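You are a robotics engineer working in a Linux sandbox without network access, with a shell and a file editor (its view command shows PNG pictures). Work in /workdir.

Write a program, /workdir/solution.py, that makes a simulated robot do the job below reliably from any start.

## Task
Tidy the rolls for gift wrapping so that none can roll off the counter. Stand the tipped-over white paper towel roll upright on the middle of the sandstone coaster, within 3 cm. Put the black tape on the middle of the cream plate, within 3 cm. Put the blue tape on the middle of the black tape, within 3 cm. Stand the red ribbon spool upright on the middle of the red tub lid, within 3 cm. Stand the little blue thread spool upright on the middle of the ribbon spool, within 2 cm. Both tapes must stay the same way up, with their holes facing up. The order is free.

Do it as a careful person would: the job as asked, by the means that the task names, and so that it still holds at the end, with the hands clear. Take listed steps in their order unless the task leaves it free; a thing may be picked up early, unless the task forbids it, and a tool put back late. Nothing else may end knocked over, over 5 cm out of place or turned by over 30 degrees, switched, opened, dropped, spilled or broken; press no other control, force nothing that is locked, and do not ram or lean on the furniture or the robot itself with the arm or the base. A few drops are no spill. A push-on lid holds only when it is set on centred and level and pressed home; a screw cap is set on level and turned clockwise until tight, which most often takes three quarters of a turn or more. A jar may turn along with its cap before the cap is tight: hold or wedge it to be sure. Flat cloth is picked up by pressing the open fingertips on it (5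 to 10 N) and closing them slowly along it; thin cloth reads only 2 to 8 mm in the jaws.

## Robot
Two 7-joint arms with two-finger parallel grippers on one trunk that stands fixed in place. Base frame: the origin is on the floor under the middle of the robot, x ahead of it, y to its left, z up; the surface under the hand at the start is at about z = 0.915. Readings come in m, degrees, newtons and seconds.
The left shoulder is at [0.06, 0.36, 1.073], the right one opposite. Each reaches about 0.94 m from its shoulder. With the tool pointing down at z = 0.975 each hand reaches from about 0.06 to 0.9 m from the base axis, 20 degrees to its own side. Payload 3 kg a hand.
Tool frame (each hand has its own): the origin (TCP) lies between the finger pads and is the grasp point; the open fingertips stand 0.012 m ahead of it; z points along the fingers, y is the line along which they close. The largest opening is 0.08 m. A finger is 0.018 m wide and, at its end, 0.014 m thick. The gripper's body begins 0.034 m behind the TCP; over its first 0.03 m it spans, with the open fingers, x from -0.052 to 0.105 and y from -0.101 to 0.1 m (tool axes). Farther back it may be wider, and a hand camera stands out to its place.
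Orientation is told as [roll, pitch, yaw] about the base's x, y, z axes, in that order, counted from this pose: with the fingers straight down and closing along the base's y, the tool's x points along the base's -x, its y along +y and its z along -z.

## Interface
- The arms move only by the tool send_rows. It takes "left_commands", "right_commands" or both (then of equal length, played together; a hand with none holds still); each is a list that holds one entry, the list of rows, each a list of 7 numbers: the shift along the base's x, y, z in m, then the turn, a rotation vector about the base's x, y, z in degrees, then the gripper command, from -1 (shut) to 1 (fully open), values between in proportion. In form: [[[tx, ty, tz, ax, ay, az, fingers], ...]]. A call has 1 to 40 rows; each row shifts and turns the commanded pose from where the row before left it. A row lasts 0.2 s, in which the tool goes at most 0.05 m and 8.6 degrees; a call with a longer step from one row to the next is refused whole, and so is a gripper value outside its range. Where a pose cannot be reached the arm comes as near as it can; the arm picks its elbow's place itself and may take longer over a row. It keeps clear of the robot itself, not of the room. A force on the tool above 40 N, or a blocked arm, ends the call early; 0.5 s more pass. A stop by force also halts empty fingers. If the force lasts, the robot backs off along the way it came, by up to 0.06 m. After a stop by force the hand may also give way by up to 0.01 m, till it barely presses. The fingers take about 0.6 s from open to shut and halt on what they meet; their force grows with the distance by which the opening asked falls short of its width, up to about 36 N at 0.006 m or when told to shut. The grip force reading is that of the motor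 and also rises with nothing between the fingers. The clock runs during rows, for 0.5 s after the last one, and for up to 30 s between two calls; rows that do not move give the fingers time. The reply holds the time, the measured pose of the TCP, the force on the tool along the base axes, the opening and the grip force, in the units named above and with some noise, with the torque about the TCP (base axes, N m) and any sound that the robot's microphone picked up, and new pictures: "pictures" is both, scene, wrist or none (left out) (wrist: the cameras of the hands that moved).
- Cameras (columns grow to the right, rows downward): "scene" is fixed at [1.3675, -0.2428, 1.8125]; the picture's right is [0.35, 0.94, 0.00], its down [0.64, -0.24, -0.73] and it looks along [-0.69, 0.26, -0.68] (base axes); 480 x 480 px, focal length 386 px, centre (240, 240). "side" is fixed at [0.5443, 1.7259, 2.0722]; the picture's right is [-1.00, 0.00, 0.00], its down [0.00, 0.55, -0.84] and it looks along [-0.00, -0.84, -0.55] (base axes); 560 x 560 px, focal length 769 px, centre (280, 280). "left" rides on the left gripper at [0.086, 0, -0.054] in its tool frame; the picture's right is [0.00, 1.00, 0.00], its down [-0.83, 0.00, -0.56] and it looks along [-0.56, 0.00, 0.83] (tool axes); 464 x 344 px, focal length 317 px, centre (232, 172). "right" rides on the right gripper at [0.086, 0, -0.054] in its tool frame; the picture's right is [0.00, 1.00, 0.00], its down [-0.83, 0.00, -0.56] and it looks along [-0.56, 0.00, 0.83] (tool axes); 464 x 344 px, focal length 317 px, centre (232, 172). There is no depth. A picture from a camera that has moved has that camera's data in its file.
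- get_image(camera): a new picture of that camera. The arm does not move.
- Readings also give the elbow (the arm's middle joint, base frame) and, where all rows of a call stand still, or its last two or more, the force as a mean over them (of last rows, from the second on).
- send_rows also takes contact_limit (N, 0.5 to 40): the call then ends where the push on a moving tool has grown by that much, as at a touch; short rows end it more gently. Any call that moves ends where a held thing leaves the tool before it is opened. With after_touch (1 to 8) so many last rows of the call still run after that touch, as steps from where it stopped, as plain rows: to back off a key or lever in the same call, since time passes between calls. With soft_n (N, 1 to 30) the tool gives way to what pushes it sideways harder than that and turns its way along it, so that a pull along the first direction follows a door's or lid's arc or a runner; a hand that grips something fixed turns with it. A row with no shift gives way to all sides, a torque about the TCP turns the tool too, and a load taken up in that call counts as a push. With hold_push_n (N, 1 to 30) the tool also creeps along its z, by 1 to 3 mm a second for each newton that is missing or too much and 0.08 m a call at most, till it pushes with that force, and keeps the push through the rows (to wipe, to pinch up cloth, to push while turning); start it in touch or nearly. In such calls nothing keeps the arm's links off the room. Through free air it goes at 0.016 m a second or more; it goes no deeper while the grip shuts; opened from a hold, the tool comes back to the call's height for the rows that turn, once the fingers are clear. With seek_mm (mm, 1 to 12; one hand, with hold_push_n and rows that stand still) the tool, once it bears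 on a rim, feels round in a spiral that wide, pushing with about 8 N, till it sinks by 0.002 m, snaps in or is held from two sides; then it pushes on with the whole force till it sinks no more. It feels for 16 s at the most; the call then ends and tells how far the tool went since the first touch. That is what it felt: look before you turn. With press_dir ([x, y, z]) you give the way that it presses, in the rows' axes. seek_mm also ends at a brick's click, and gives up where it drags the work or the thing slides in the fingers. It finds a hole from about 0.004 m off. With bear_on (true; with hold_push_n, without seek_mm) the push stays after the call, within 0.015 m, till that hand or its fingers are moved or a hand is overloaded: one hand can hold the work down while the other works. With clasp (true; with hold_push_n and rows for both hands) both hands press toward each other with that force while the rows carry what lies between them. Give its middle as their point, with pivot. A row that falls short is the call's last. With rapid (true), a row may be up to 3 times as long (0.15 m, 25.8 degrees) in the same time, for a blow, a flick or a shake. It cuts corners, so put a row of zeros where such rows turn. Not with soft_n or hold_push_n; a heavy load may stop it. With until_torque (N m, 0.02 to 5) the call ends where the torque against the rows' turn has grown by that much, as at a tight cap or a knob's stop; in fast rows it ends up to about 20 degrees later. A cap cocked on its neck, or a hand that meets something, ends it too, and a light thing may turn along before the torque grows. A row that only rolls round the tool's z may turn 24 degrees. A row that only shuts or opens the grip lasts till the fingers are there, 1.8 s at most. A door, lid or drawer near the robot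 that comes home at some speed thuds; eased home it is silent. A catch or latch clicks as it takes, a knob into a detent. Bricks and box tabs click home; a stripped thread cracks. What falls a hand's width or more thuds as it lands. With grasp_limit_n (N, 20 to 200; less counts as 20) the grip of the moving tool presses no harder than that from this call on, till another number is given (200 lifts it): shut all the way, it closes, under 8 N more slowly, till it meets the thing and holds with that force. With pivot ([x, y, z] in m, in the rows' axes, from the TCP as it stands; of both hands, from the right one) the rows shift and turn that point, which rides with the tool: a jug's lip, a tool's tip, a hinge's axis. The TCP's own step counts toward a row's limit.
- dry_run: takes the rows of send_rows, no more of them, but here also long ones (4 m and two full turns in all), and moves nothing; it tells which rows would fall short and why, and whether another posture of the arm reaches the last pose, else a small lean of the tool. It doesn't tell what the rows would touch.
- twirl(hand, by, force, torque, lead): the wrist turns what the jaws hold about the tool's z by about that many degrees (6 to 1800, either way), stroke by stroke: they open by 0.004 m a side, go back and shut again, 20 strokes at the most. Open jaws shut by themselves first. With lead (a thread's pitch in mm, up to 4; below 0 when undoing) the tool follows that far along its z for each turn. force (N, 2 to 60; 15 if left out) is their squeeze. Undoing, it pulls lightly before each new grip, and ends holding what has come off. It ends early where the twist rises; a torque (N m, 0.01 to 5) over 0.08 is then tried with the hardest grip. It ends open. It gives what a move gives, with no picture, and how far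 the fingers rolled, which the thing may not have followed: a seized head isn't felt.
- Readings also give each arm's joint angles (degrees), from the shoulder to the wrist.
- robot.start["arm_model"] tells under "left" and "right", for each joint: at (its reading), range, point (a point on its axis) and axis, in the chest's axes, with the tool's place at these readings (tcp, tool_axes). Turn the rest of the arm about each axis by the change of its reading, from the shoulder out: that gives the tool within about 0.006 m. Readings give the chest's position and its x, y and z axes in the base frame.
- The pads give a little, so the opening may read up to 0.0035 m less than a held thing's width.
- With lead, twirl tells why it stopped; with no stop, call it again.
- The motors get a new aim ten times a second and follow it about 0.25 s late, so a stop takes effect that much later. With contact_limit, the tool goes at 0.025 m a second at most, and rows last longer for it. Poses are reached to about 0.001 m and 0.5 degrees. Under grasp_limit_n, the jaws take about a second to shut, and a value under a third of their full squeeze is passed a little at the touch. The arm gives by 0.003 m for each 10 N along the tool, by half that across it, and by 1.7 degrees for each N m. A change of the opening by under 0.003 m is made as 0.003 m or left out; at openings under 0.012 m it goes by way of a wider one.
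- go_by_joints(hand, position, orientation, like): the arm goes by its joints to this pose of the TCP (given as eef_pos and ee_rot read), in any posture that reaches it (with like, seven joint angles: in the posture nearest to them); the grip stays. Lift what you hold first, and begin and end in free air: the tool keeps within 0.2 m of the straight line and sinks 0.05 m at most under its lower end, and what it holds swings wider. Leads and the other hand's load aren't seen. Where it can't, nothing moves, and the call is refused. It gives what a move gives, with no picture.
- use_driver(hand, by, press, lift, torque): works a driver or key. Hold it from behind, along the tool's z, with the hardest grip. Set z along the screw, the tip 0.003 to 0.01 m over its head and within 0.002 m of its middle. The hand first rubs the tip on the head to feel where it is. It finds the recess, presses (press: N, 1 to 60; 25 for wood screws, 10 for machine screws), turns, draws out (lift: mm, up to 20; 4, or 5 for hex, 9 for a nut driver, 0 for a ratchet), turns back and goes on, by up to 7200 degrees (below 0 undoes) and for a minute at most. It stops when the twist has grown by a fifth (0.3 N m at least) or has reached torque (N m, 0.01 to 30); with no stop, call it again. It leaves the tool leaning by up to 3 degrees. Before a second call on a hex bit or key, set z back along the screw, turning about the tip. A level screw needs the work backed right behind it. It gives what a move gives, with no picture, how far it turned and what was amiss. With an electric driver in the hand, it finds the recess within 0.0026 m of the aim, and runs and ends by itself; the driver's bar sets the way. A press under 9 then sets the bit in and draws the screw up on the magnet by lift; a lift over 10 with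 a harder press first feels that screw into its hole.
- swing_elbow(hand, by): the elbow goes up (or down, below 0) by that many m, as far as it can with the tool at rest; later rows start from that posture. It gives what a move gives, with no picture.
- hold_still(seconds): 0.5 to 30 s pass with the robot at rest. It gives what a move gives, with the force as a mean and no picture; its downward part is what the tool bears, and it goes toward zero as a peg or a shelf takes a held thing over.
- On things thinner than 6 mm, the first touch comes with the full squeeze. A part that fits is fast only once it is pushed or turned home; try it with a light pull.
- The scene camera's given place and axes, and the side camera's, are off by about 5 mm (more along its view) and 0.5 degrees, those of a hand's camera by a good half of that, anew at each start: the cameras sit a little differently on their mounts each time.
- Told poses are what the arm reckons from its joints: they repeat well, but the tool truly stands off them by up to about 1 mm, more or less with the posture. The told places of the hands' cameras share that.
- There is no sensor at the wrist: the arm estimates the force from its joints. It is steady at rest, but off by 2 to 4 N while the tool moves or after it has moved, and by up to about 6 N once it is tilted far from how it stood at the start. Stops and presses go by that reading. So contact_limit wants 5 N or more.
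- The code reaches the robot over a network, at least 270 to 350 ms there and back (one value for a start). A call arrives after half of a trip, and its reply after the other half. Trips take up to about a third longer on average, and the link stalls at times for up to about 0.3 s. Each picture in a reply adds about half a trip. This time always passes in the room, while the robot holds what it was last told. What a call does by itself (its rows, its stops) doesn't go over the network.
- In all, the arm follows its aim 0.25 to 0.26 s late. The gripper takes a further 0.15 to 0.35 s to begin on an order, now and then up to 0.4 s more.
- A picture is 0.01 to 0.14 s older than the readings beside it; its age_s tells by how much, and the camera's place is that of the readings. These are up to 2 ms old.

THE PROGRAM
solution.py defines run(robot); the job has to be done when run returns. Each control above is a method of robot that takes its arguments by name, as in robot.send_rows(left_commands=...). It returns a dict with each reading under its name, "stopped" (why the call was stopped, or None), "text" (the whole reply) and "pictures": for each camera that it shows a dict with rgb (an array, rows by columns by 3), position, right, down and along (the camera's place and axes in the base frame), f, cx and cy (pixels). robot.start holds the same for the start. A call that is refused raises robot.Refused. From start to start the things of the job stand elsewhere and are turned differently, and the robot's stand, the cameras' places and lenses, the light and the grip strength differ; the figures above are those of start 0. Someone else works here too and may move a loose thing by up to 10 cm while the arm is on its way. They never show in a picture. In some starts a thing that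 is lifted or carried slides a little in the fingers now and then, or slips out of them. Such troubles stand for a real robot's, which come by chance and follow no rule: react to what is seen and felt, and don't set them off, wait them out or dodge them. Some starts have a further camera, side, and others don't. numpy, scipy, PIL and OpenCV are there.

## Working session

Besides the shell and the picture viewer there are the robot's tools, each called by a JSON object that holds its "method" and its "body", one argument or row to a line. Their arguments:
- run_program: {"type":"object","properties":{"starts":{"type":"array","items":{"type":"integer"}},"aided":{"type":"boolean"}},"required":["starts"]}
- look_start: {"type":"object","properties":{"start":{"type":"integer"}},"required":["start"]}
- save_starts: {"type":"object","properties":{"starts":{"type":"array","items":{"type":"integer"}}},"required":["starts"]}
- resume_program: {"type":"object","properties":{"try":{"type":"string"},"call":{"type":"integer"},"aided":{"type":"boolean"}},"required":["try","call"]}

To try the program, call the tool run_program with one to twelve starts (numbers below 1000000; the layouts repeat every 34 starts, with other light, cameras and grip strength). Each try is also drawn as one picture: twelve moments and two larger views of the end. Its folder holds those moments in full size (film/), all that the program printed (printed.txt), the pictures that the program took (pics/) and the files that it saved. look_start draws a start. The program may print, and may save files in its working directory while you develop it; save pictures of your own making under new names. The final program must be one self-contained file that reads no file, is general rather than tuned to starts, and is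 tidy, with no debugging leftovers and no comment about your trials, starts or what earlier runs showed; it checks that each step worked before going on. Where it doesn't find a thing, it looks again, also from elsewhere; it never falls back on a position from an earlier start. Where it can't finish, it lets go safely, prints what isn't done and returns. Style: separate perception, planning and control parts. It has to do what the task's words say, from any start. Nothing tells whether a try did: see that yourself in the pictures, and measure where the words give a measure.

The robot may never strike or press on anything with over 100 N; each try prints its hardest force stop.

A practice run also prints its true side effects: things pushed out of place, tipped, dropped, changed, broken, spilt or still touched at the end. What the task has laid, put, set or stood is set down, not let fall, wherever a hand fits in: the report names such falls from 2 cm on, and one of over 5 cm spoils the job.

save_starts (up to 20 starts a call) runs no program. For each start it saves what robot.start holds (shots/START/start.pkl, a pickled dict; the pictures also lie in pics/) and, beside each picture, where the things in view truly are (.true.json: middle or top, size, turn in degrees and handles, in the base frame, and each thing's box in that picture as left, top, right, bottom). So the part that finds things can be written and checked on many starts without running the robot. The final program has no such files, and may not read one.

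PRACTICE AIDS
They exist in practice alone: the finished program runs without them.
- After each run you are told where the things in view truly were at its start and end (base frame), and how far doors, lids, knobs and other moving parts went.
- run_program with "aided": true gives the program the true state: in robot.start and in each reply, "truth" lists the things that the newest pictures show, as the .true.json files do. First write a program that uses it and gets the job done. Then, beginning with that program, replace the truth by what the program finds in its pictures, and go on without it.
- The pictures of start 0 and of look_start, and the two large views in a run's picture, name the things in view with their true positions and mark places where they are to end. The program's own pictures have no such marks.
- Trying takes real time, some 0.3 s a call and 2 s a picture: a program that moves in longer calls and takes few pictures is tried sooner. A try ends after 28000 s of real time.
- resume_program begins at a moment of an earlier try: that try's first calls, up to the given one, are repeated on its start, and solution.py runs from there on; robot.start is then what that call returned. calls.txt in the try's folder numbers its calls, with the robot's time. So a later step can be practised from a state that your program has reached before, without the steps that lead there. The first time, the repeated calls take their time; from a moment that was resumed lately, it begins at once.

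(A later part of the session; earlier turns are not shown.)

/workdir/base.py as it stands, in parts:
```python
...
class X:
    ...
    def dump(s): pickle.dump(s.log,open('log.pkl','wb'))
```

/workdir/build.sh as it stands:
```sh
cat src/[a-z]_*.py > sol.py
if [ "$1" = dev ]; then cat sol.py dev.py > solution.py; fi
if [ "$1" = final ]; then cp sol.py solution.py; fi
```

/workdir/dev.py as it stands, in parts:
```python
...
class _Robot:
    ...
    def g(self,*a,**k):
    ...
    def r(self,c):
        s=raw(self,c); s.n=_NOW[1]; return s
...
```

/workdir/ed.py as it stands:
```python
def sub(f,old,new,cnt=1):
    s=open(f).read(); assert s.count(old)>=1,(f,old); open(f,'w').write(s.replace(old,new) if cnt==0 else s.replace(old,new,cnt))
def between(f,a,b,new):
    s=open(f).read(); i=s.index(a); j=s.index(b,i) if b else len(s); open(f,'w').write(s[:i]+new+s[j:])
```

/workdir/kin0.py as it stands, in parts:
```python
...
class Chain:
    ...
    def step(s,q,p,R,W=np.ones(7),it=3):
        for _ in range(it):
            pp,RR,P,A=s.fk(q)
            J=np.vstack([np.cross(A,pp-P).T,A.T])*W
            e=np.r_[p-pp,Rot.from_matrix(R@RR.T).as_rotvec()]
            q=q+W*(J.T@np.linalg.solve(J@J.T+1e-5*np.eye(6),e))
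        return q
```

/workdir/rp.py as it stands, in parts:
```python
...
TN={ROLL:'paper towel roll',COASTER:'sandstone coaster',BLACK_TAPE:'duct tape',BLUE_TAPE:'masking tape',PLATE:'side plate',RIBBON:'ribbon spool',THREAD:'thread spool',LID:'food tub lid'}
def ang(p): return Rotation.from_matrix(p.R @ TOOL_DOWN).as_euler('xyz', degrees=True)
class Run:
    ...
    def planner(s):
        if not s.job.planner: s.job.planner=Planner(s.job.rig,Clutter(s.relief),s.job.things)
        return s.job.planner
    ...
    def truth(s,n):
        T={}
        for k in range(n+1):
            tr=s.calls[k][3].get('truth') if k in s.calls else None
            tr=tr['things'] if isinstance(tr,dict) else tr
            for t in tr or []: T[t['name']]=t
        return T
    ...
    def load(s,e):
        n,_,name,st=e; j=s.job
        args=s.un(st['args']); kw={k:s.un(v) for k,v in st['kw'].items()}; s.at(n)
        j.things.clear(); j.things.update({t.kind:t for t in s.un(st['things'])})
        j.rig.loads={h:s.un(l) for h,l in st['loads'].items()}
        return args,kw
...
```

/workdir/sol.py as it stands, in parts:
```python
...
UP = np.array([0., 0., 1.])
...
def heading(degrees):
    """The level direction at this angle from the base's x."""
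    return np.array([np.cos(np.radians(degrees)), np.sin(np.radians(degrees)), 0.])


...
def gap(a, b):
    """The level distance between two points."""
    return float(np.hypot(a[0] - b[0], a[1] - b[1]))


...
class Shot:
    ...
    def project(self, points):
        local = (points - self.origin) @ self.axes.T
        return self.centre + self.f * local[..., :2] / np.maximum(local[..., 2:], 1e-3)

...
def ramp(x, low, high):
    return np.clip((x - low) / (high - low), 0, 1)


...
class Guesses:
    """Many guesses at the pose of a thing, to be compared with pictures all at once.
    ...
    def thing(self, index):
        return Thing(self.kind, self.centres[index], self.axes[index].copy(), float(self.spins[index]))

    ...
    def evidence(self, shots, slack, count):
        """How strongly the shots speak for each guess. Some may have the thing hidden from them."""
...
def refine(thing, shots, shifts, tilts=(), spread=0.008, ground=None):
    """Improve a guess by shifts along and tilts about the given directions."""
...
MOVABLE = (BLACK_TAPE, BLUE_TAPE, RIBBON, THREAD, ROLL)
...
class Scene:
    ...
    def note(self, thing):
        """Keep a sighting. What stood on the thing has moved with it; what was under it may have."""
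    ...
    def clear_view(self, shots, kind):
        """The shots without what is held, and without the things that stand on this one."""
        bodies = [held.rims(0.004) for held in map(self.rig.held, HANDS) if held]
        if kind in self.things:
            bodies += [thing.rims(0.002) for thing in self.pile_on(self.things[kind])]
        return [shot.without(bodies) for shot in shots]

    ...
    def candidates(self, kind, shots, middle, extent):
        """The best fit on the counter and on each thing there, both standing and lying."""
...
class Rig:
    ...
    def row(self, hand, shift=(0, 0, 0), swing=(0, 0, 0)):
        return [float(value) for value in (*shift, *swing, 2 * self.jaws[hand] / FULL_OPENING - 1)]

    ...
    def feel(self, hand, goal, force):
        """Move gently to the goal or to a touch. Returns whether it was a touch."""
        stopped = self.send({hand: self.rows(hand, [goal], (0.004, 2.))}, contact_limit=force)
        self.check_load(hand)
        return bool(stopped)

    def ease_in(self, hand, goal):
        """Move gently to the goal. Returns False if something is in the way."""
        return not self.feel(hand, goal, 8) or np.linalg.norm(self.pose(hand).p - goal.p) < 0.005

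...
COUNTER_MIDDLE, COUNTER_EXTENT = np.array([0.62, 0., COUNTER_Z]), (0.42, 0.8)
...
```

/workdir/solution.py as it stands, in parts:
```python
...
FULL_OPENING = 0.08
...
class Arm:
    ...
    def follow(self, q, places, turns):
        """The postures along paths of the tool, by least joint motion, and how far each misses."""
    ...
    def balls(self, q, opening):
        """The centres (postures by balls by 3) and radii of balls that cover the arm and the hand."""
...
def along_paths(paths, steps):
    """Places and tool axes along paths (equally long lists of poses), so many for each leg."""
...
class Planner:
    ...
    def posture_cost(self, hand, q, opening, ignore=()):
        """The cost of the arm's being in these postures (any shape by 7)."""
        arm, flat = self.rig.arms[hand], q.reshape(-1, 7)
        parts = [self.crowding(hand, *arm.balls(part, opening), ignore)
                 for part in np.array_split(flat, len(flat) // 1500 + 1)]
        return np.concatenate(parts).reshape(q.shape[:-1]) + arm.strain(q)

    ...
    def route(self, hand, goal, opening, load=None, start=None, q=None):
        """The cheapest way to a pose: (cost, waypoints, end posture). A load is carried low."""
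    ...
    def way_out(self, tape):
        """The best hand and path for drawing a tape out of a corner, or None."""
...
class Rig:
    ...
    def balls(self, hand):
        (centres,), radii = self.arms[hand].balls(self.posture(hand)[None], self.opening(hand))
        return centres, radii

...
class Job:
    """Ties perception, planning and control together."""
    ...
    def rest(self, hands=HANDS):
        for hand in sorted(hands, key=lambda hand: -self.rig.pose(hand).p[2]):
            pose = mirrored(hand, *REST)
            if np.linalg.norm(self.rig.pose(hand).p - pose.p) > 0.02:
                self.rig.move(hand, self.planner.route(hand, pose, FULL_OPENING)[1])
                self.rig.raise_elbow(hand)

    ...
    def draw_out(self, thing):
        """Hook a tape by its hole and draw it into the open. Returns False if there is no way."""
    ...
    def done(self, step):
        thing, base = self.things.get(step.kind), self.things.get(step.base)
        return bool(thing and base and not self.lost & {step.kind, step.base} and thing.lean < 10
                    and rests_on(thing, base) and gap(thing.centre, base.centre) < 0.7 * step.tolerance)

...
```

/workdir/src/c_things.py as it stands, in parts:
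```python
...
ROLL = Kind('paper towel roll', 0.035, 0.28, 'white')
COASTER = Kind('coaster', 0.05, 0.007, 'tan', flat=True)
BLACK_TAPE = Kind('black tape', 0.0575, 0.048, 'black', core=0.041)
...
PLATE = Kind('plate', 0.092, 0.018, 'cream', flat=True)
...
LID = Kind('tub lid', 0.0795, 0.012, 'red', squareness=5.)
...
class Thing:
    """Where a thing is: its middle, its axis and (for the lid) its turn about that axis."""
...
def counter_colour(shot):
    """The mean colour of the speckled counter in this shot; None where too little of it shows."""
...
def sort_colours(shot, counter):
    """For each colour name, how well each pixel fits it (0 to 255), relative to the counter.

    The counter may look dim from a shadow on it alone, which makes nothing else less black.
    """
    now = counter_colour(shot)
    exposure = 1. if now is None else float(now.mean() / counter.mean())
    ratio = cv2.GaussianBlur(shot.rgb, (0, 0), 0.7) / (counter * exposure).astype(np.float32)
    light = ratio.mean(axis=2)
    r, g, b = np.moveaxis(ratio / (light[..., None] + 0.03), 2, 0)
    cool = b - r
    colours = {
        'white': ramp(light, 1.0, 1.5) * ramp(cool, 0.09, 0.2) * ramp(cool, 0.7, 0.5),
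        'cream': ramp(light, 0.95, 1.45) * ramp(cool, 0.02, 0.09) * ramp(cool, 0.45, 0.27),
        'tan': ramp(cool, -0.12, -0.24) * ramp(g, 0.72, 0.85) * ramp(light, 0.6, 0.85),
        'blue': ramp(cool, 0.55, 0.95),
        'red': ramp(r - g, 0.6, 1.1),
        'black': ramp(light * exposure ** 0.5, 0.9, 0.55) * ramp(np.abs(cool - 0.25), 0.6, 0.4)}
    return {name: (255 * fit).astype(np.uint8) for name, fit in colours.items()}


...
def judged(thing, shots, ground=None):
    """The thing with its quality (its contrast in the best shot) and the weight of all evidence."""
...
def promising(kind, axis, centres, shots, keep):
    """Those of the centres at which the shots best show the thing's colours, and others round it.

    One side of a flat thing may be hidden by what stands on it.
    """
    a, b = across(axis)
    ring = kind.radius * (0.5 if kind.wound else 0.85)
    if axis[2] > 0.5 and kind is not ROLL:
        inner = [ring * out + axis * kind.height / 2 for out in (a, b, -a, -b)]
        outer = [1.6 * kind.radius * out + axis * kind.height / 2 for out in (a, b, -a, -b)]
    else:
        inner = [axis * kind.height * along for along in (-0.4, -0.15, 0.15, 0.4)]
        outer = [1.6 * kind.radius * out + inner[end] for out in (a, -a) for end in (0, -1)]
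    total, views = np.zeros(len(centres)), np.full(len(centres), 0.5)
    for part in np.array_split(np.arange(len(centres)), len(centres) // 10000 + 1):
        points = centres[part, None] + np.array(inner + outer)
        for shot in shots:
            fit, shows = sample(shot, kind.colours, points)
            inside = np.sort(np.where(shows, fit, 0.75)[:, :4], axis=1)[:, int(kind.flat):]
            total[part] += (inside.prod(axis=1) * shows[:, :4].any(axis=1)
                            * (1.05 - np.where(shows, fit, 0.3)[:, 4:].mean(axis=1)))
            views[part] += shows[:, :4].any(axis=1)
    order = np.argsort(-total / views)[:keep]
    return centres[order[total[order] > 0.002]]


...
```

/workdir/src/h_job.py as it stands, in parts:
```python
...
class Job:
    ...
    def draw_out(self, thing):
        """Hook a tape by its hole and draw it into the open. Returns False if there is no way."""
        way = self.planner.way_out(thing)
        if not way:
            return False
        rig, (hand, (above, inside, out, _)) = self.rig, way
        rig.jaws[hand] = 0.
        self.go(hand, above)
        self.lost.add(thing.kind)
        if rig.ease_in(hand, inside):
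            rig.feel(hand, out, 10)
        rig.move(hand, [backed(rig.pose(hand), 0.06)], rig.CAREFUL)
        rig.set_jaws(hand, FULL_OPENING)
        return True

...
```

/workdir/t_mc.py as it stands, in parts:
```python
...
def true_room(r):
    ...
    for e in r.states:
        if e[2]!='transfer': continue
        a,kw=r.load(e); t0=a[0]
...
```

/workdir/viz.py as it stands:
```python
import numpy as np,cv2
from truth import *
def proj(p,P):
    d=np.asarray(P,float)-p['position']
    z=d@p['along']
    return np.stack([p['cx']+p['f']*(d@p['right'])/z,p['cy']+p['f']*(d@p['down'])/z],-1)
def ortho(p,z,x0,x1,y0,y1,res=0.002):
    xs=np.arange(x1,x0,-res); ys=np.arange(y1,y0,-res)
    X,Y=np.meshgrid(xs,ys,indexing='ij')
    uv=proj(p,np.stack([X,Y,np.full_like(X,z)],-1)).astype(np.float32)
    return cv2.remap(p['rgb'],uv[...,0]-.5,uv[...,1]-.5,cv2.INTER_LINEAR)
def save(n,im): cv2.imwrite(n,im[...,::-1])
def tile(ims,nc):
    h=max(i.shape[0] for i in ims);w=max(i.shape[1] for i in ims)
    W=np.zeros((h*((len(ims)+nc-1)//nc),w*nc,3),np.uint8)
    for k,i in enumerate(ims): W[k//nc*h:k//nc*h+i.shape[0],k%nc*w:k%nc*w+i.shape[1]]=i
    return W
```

View /workdir/v.png

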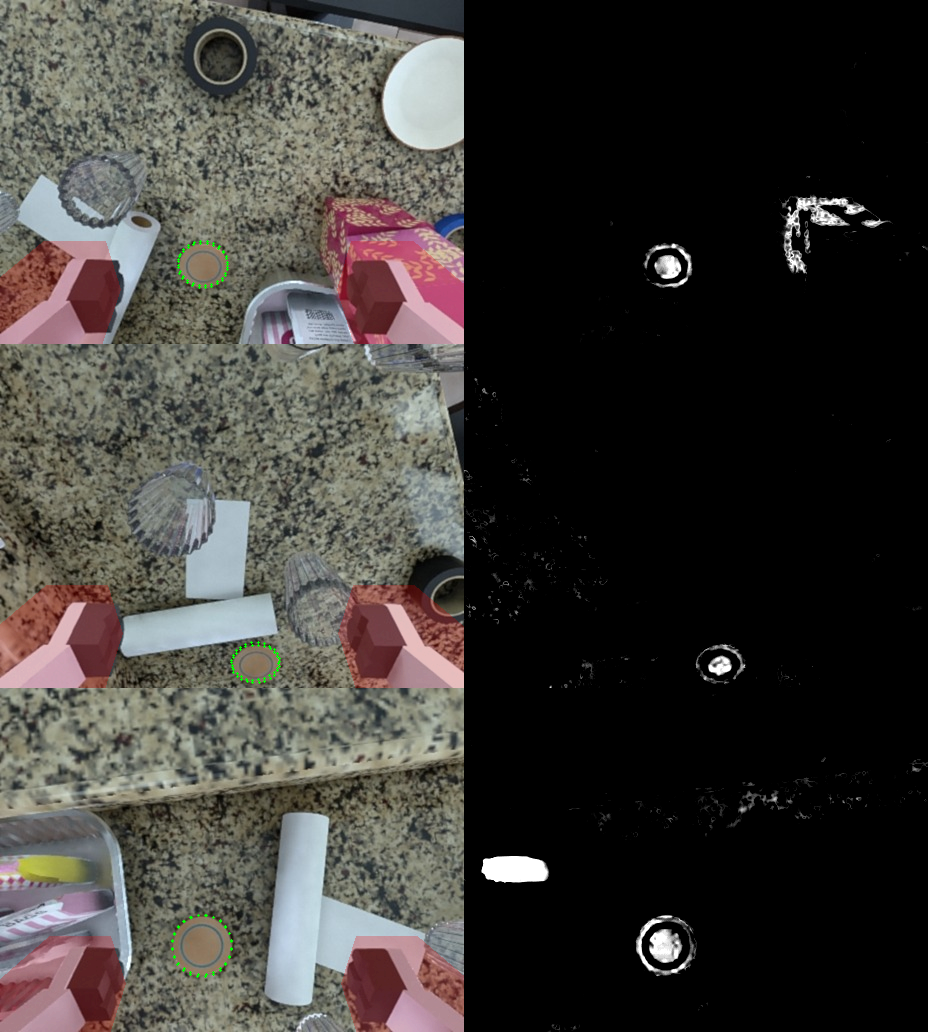

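```bash
cd /workdir && sed -i 's/\[:, int(kind.flat):\]/[:, int(kind is PLATE):]/; s/One side of a flat thing may be hidden by what stands on it./One side of the plate may be hidden by a tape that stands on it./' src/c_things.py && sh build.sh dev && cat > /tmp/t2.py <<'E'
import sys; sys.path.insert(0,'/workdir')
from rp import *
x,y=np.meshgrid(np.arange(.2,1.04,.01),np.arange(-.8,.8,.01))
for d in sorted(glob.glob('runs/00[89]_*')+glob.glob('runs/01[23]_*'))[int(sys.argv[1])::2]:
    run,st=d[5:].split('_start'); r=Run(run,int(st))
    e=[e for e in r.states if e[2]=='find'][0]; a,kw=r.load(e); T=r.truth(e[0]); shots=a[1]; ranks=[]
    for kind in (COASTER,PLATE,BLACK_TAPE):
        c=np.array(T[TN[kind]]['centre']); C=np.c_[x.ravel(),y.ravel(),x.ravel()*0+c[2]]
        k=promising(kind,UP,C,shots,5000); w=np.where(np.linalg.norm(k-c,axis=1)<.009)[0]; ranks.append(int(w[0]) if len(w) else -1)
    c=np.array(T[TN[COASTER]]['centre']); t=judged(Thing(COASTER,c),shots); V=[];W=[]
    for s in shots:
        cn=r.job.cameras.counter[s.camera]; now=counter_colour(s); ex=1 if now is None else now.mean()/cn.mean()
        ratio=cv2.GaussianBlur(s.rgb,(0,0),.7)/(cn*ex)
        for R,L in((.0455,V),(.06,W)):
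            p=s.project(c+UP*.0035+R*np.array([heading(q) for q in range(0,360,10)])).round().astype(int)
            ok=(p>=0).all(1)&(p[:,0]<464)&(p[:,1]<344); p=p[ok]; p=p[s.usable[p[:,1],p[:,0]]>0]
            v=ratio[p[:,1],p[:,0]]; l=v.mean(1); v=v/(l[:,None]+.03); L+=list(np.c_[l,v[:,2]-v[:,0],v[:,1],v[:,0]-v[:,1]])
    print(d[5:].ljust(13),ranks,'q %.2f'%t.quality,np.median(V,axis=0).round(2),np.percentile(W,[10,90],axis=0)[:,[1,3]].T.ravel().round(2))
E
(python /tmp/t2.py 0 >o0.txt & python /tmp/t2.py 1 >o1.txt; wait); cat o0.txt o1.txt | sort -t q -k2 | head -14; cat o0.txt o1.txt | sort -t q -k2 | tail -4; cat o0.txt o1.txt | awk -F'[][,]' '{if($2>30||$3>30||$4>30||$2<0||$3<0||$4<0)print}' | cut -c1-40
```

```text
012_start69   [383, 4, 0] q 0.45 [ 1.15 -0.17  0.96  0.12] [-0.01  0.08 -0.05  0.44]
008_start30   [10, 6, 0] q 0.51 [ 1.18 -0.21  0.95  0.14] [-0.05  0.1  -0.05  0.02]
009_start30   [33, 2, 0] q 0.52 [ 1.18 -0.22  0.95  0.14] [-0.06  0.1  -0.05  0.02]
013_start128  [0, 9, 0] q 0.53 [ 1.22 -0.21  0.96  0.14] [-0.13  0.01 -0.02  0.08]
012_start47   [11, 1, 0] q 0.59 [ 1.13 -0.25  0.95  0.16] [-0.16  0.11 -0.03  0.2 ]
008_start29   [0, 2, 0] q 0.60 [ 1.16 -0.22  0.96  0.13] [-0.07  0.07 -0.04  0.02]
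008_start25   [0, 4, 0] q 0.60 [ 1.18 -0.22  0.95  0.15] [-0.08  0.11 -0.05  0.03]
013_start127  [0, 3, 0] q 0.61 [ 1.2  -0.22  0.96  0.13] [-0.14  0.08 -0.04  0.04]
008_start28   [0, 6, 0] q 0.62 [ 1.17 -0.24  0.95  0.17] [-0.17  0.09 -0.03  0.34]
012_start68   [69, 3, 0] q 0.63 [ 1.28 -0.22  0.96  0.15] [-0.16  0.06 -0.03  0.17]
009_start33   [0, 16, 0] q 0.64 [ 1.14 -0.25  0.94  0.16] [-0.1   0.07 -0.03  0.04]
009_start34   [4, 2, 0] q 0.65 [ 1.17 -0.25  0.95  0.17] [-0.18  0.04 -0.01  0.18]
009_start25   [0, 5, 0] q 0.65 [ 1.19 -0.23  0.95  0.14] [-0.09  0.12 -0.06  0.03]
012_start73   [66, 0, 0] q 0.65 [ 1.24 -0.22  0.96  0.14] [-0.11  0.02 -0.03  0.06]
013_start118  [0, 0, 0] q 0.83 [ 1.19 -0.26  0.95  0.18] [-0.13  0.04 -0.02  0.23]
008_start17   [12, 5, 0] q 0.84 [ 1.1  -0.25  0.96  0.16] [-0.16  0.07 -0.04  0.05]
013_start122  [0, 4, 0] q 0.86 [ 1.18 -0.25  0.95  0.16] [-0.14  0.02 -0.02  0.07]
009_start36   [0, 1, 0] q 0.86 [ 1.19 -0.25  0.95  0.16] [-0.12  0.06 -0.03  0.1 ]
009_start30   [33, 2, 0] q 0.52 [ 1.18 -
012_start42   [379, 0, 0] q 0.69 [ 1.19 
012_start69   [383, 4, 0] q 0.45 [ 1.15 
008_start22   [97, 1, 0] q 0.73 [ 1.14 -
009_start37   [61, 8, 0] q 0.67 [ 1.15 -
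012_start43   [104, 5, 0] q 0.78 [ 1.13 
012_start68   [69, 3, 0] q 0.63 [ 1.28 -
012_start73   [66, 0, 0] q 0.65 [ 1.24 -
013_start117  [95, 0, 0] q 0.70 [ 1.19 -
013_start119  [63, 3, 0] q 0.81 [ 1.15 -
013_start121  [444, 2, 0] q 0.72 [ 1.14 
013_start123  [53, 2, 0] q 0.78 [ 1.12 -
```

```bash
cd /workdir && cat > /tmp/t2.py <<'E'
import sys; sys.path.insert(0,'/workdir')
from rp import *
x,y=np.meshgrid(np.arange(.2,1.04,.01),np.arange(-.8,.8,.01))
VAR=[lambda l,r,g,c: ramp(c,-.12,-.24)*ramp(g,.72,.85)*ramp(l,.6,.85),
 lambda l,r,g,c: ramp(r-g,.05,.12)*ramp(c,-.07,-.15)*ramp(g,.72,.85)*ramp(l,.6,.85),
 lambda l,r,g,c: ramp(r-g,.05,.12)*ramp(r-g,.38,.26)*ramp(c,-.07,-.15)*ramp(l,.6,.85),
 lambda l,r,g,c: ramp(r-g,.04,.11)*ramp(r-g,.38,.26)*ramp(c,-.05,-.14)*ramp(l,.55,.8),
 lambda l,r,g,c: ramp(r-g,.06,.13)*ramp(r-g,.38,.26)*ramp(c,-.03,-.12)*ramp(l,.5,.75)]
def cols(r,shots):
    out=[]
    for s in shots:
        cn=r.job.cameras.counter[s.camera]; now=counter_colour(s); ex=1 if now is None else now.mean()/cn.mean()
        ratio=cv2.GaussianBlur(s.rgb,(0,0),.7)/(cn*ex).astype(np.float32); l=ratio.mean(2); rr,g,b=np.moveaxis(ratio/(l[...,None]+.03),2,0); out.append((l,rr,g,b-rr))
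    return out
def setv(shots,cs,f):
    for s,c in zip(shots,cs): s.colours=dict(s.colours,tan=(255*f(*c)).astype(np.uint8)); s.maps={}
res=[];tr=[]
for d in sorted(glob.glob('runs/009_*')+glob.glob('runs/01[23]_*'))[int(sys.argv[1])::2]:
    run,st=d[5:].split('_start'); r=Run(run,int(st))
    e=[e for e in r.states if e[2]=='find'][0]; a,kw=r.load(e); T=r.truth(e[0]); shots=a[1]; row=[]
    c=np.array(T[TN[COASTER]]['centre']); C=np.c_[x.ravel(),y.ravel(),x.ravel()*0+c[2]]; cs=cols(r,shots)
    for f in VAR:
        setv(shots,cs,f)
        k=promising(COASTER,UP,C,shots,5000); dist=np.linalg.norm(k-c,axis=1); w=np.where(dist<.009)[0]
        t=refine(Thing(COASTER,c),shots,np.eye(3)[:2],(),.005)
        far=k[:1000][dist[:1000]>.03]; g=Guesses(COASTER,far,UP); fb=refine(g.thing(np.argmax(g.evidence(shots,.007,16))),shots,np.eye(3)[:2])
        row.append((w[0] if len(w) else 9999,t.quality,t.weight,fb.weight,1000*gap(t.centre,c)))
    res.append(row)
    for e in r.states:
        if e[2]=='track' and e[3]['args'][0][1]=='coaster':
            a,kw=r.load(e); shots=r.job.scene.clear_view(a[1],COASTER); cs=cols(r,shots); c=np.array(r.truth(e[0])[TN[COASTER]]['centre']); row=[]
            for f in VAR:
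                setv(shots,cs,f); t=refine(Thing(COASTER,c),shots,np.eye(3)[:2],(),.005); row.append((t.quality,t.weight,1000*gap(t.centre,c)))
            tr.append(row)
pickle.dump((res,tr),open(f'/tmp/co{sys.argv[1]}.pkl','wb'))
E
python /tmp/t2.py 0 & python /tmp/t2.py 1; wait; python - <<'E'
import pickle,numpy as np
np.set_printoptions(precision=2,suppress=True,linewidth=200)
A,B=(pickle.load(open(f'/tmp/co{i}.pkl','rb')) for i in (0,1)); R=np.array(A[0]+B[0]); T=np.array(A[1]+B[1])
for v in range(R.shape[1]):
    r=R[:,v];t=T[:,v]; print(v,'rank',np.percentile(r[:,0],[50,90,100]),'q',np.percentile(r[:,1],[0,10,50]),'w',r[:,2].min().round(2),'false',r[:,3].max().round(2),'err',r[:,4].max().round(1),'| track q',np.percentile(t[:,0],[0,5,50]),'w',np.percentile(t[:,1],[0,5,50]),'err',np.percentile(t[:,2],[50,95,100]))
E
```

```text
0 rank [  4.5  99.5 444. ] q [0.53 0.67 0.77] w 1.39 false 0.37 err 5.2 | track q [0.24 0.38 0.64] w [0.01 0.16 0.5 ] err [2.34 5.1  8.34]
1 rank [  0.   11.5 153. ] q [0.7  0.8  0.89] w 2.56 false 3.97 err 4.3 | track q [0.25 0.42 0.75] w [0.02 0.27 0.7 ] err [ 2.05  5.01 15.53]
2 rank [  0.   8. 125.] q [0.7  0.8  0.89] w 2.56 false 0.43 err 4.4 | track q [0.25 0.42 0.75] w [0.02 0.26 0.7 ] err [ 2.15  5.   15.53]
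3 rank [ 0.  2. 23.] q [0.66 0.76 0.86] w 2.41 false 0.46 err 4.5 | track q [0.33 0.45 0.8 ] w [0.1  0.34 0.76] err [ 2.2   5.41 10.5 ]
4 rank [  0.   15.5 228. ] q [0.62 0.76 0.85] w 2.2 false 0.38 err 4.0 | track q [0.37 0.44 0.73] w [0.13 0.23 0.74] err [2.15 4.93 8.74]
```

```bash
cd /workdir && python - <<'E'
from ed import *
sub('src/c_things.py',"""        'tan': ramp(cool, -0.12, -0.24) * ramp(g, 0.72, 0.85) * ramp(light, 0.6, 0.85),
""","""        'tan': (ramp(cool, -0.05, -0.14) * ramp(r - g, 0.04, 0.11) * ramp(r - g, 0.38, 0.26)
                * ramp(light, 0.55, 0.8)),
""")
E
sh build.sh dev; cat > /tmp/t2.py <<'E'
import sys; sys.path.insert(0,'/workdir')
from rp import *
res=[]
for d in sorted(glob.glob('runs/009_*')+glob.glob('runs/01[23]_*'))[int(sys.argv[1])::2]:
    run,st=d[5:].split('_start'); r=Run(run,int(st)); sc=r.job.scene
    e=[e for e in r.states if e[2]=='find'][0]; a,kw=r.load(e); T=r.truth(e[0]); shots=a[1]; row=[]
    for kind in (PLATE,COASTER,LID)+MOVABLE:
        t=T[TN[kind]]; c=np.array(t['centre']); step=min(.01,kind.radius/3.5)
        x,y=np.meshgrid(np.arange(.2,1.04,step),np.arange(-.8,.8,step)); C=np.c_[x.ravel(),y.ravel(),x.ravel()*0+c[2]]
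        ax=heading(round((t['yaw']+90)/9)*9) if kind is ROLL else UP
        k=promising(kind,ax,C,shots,5000); w=np.where(np.linalg.norm(k-c,axis=1)<(.03 if kind is ROLL else step))[0]
        fits=[f for f in sc.candidates(kind,shots,np.r_[COUNTER_MIDDLE[:2],0],COUNTER_EXTENT) if f]; fits.sort(key=lambda f:-f.weight)
        sc.note(fits[0])
        far=k[:600][np.linalg.norm(k[:600]-c,axis=1)>max(.04,kind.reach)]; fw=0
        if len(far): g=Guesses(kind,far,ax); fw=refine(g.thing(np.argmax(g.evidence(shots,.7*step,16))),shots,np.eye(3)[:2]).weight
        row.append((w[0] if len(w) else 9999,fits[0].quality,fits[0].weight,(fits[1].weight if len(fits)>1 else 0)/fits[0].weight,fw/fits[0].weight,1000*np.linalg.norm(fits[0].centre-c)))
    res.append(row)
pickle.dump(res,open(f'/tmp/co{sys.argv[1]}.pkl','wb'))
E
python /tmp/t2.py 0 & python /tmp/t2.py 1; wait; python - <<'E'
import pickle,numpy as np
np.set_printoptions(precision=2,suppress=True,linewidth=200)
R=np.array(sum((pickle.load(open(f'/tmp/co{i}.pkl','rb')) for i in (0,1)),[]))
for v,n in enumerate('plate coaster lid black blue ribbon thread roll'.split()):
    r=R[:,v]; print(n,'rank',np.percentile(r[:,0],[50,90,100]),'min q,w',r[:,1:3].min(0),'max rival,false,err',r[:,3:].max(0))
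E
```

```text
plate rank [ 2.  9. 16.] min q,w [0.96 3.19] max rival,false,err [0.   0.03 2.39]
coaster rank [ 0.  2. 23.] min q,w [0.65 2.41] max rival,false,err [0.   1.01 4.3 ]
lid rank [ 2.  8. 14.] min q,w [0.76 1.88] max rival,false,err [0.   0.08 2.63]
black rank [0. 0. 0.] min q,w [0.55 1.02] max rival,false,err [0.05 0.1  2.99]
blue rank [0. 0. 0.] min q,w [0.92 3.01] max rival,false,err [0.   0.78 1.92]
ribbon rank [1. 3. 4.] min q,w [0.74 1.89] max rival,false,err [0.38 0.17 2.18]
thread rank [1.  2.5 5. ] min q,w [0.71 1.03] max rival,false,err [0.49 0.24 2.34]
roll rank [0. 0. 0.] min q,w [0.81 2.37] max rival,false,err [0.19 0.31 3.44]
```

```bash
cd /workdir && sh build.sh dev; cat >> solution.py <<'E'
_att=Job.attempt; _HOOKED=set()
def _a(self,step):
    if step.kind.core and step.kind not in _HOOKED and not self.done(step):
        _HOOKED.add(step.kind); self.rest()
        if self.draw_out(self.things[step.kind]): return
    if not step.kind.core: return
    _att(self,step)
Job.attempt=_a
E
sed -i 's/(\[0,0,0\],\[.01,0,0\].*\]):/([0,0,0],[.01,0,0],[.02,.03,0],[-.03,-.005,0],[0.02,-0.3,0]):/' /dev/null; cat > /tmp/t.py <<'E'
import sys; sys.path.insert(0,'/workdir')
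from t_mc import *
r=Run('013',122); d=true_room(r); P=r.planner()
e=[e for e in r.states if e[2]=='transfer' and e[0]>66][0]
a,kw=r.load(e); t0=a[0]
for off in ([0,0,0],[0,-.005,0],[.01,0,0],[.02,.03,0],[-.03,-.005,0],[0.02,-0.3,0]):
    t=replace(t0,centre=t0.centre+off); r.job.things[t.kind]=t; w=P.way_out(t); print(off,end=' ')
    if w:
        hand,path=w; arm=r.job.rig.arms[hand]; c,_,q=P.route(hand,path[0],FULL_OPENING)
        qs=arm.follow(q[None],*along_paths([path],(3,4,3)))[0][0]; cc,rad=arm.balls(qs,0.)
        print('    ',hand,path[1].p,ang(path[1]),path[2].p-path[1].p,'route %.0f true %.0f'%(c,1000*(d(cc)-rad).min()),'cost',P.posture_cost(hand,qs,0.,(t.kind,)).max())
    else: print()
E
python /tmp/t.py
```

```text
[0, 0, 0]      left [0.706 0.111 0.935] [  0. -22. -45.] [-0.057  0.057  0.   ] route 24 true -4 cost 92.46194140615947
[0, -0.005, 0] 
[0.01, 0, 0] 
[0.02, 0.03, 0]      left [0.723 0.137 0.935] [  0. -22. -30.] [-0.069  0.04   0.   ] route 40 true -1 cost 59.43127245288898
[-0.03, -0.005, 0]      left [0.676 0.106 0.935] [  0. -22. -45.] [-0.057  0.057  0.   ] route 5 true 25 cost 62.56337235463793
[0.02, -0.3, 0]      right [ 0.73  -0.215  0.936] [   0.   38. -120.] [-0.04  -0.069  0.   ] route 2 true 11 cost 39.451983992332906sed: couldn't edit /dev/null: not a regular file
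```

{"method": "resume_program", "body": {
  "try": "013_start122",
  "call": 67,
  "aided": true
}}

```text
start 122: the program ran to its end; ended at 276 s after 66 calls; force stops 0; side effects: none; picture: runs/016_start122/film.png
truly, at the start (base frame, m): paper towel roll middle [0.869, -0.478, 0.951], turned 76.0 degrees; sandstone coaster middle [0.57, -0.199, 0.918], turned -52.0 degrees; duct tape middle [0.48, -0.424, 0.939], turned -90.0 degrees; side plate middle [0.449, 0.041, 0.924], turned -69.0 degrees; masking tape middle [0.668, 0.13, 0.927], turned 6.0 degrees; ribbon spool middle [0.636, 0.397, 0.935], turned -71.0 degrees; food tub lid middle [0.826, 0.425, 1.013], turned 11.0 degrees; thread spool middle [0.424, 0.419, 0.931], turned -104.0 degrees; gift box lid middle [0.692, -0.041, 1.174], turned -72.0 degrees; pink gift box middle [0.692, -0.041, 1.118], turned -72.0 degrees; ribbed tumbler middle [0.65, -0.488, 0.989], turned -14.0 degrees; gift box lid middle [0.688, -0.045, 1.038], turned -81.0 degrees; pink gift box middle [0.688, -0.045, 0.981], turned -81.0 degrees; balloons pack middle [0.87, 0.17, 1.024], turned -100.0 degrees; cake candles pack middle [0.856, -0.09, 1.008], turned -84.0 degrees; treat bags pack middle [0.905, -0.12, 1.02], turned -76.0 degrees
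truly, at the end (base frame, m): paper towel roll middle [0.869, -0.478, 0.951], turned 76.0 degrees; sandstone coaster middle [0.57, -0.199, 0.918], turned -52.0 degrees; duct tape middle [0.448, 0.043, 0.946], turned -30.0 degrees; side plate middle [0.449, 0.041, 0.924], turned -69.0 degrees; masking tape middle [0.448, 0.045, 0.982], turned -16.0 degrees; ribbon spool middle [0.636, 0.397, 0.935], turned -71.0 degrees; food tub lid middle [0.826, 0.425, 1.013], turned 11.0 degrees; thread spool middle [0.424, 0.419, 0.931], turned -104.0 degrees
Done: the black tape upright on the middle of the plate
Done: the blue tape upright on the middle of the black tape
NOT done: the ribbon spool upright on the middle of the tub lid
NOT done: the thread spool upright on the middle of the ribbon spool
NOT done: the paper towel roll upright on the middle of the coaster
```

```bash
cd /workdir && grep -A13 draw_out runs/016_start122/log.txt | cut -c1-150; sh build.sh dev
```

```text
 162.9 draw_out <blue tape (718 99 928) l0 b0 q0.99 w3.13 err(-0 1 0) t0>
 184.3   #26 send l 20 (681 137 983) (0 38 136) q (10 16 12 120 54 14 107) F (-1 1 -1) w 0.0/31 
 188.2   #27 send l 15 (705 109 938) (-0 38 134) q (11 26 14 113 55 10 104) F (-1 -0 -1) w 0.0/31 
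 190.6   #28 send l 21 (690 126 937) (-0 38 134) q (8 24 16 117 59 9 99) F (0 0 1) w 0.0/30 stopped in row 8 (left hand): the force on the tool change
 192.5   #29 send l 5 (664 153 984) (-0 38 135) q (7 14 14 124 57 14 102) F (-0 1 -2) w 0.0/30 
 194.1   #30 send l 1 (664 152 984) (-0 38 135) q (7 14 14 124 57 14 102) F (-1 1 -2) w 79.7/0 
 194.1 attempt blue tape
 194.1 find_again blue tape
 194.1   viewpoint left blue tape -> <(574 121 1284)(-23 20 55)> 0.3s
 197.9   #31 send l 12 (574 120 1284) (-23 20 55) q (5 -10 12 105 28 70 69) F (-1 0 1) w 79.7/0 
 197.9   viewpoint left blue tape -> <(660 352 1314)(-0 -5 -77)> 0.3s
 203.8   #33 send l 20 (660 352 1314) (0 -5 -77) q (-5 12 4 68 4 99 -77) F (0 -1 0) w 79.7/0 
 203.8   find blue tape [le32 le34] -> <blue tape (702 113 928) l0 b0 q1.00 w1.70 err(0 0 0) t0> 0.0s
 203.8   look_closely blue tape [le32 le34] -> None 0.1s
```

View /workdir/runs/016_start122/film.png

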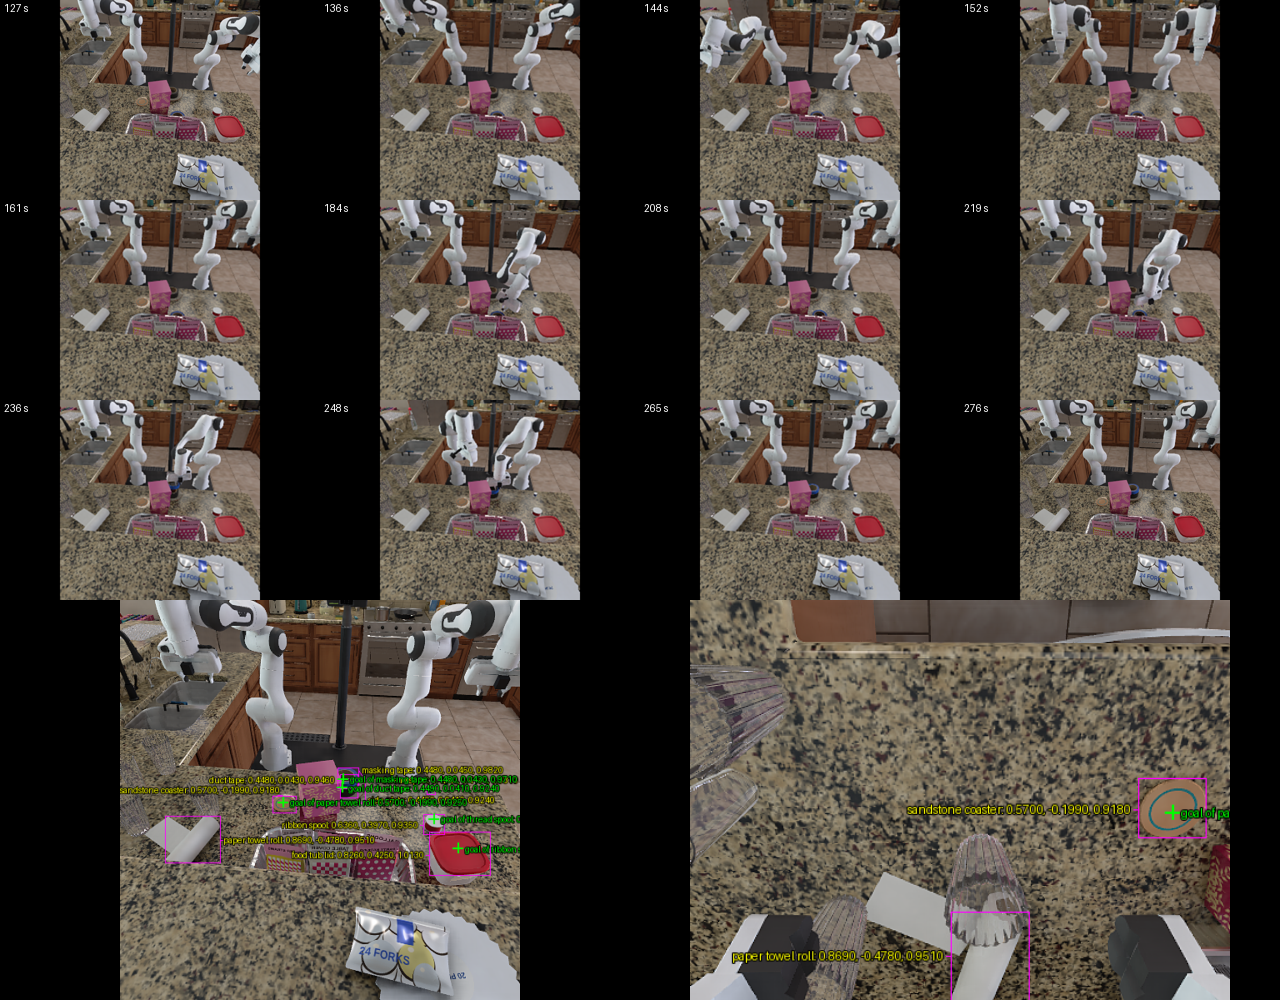

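```bash
cd /workdir && python - <<'E'
from ed import *
sub('src/h_job.py',"""        if rig.ease_in(hand, inside):
            rig.feel(hand, out, 10)
""","""        for _ in range(3 if rig.ease_in(hand, inside) else 0):
            if rig.ease_in(hand, out):
                break
""")
E
sh build.sh dev; python -c "import sol"
```

```text
(no output)
```

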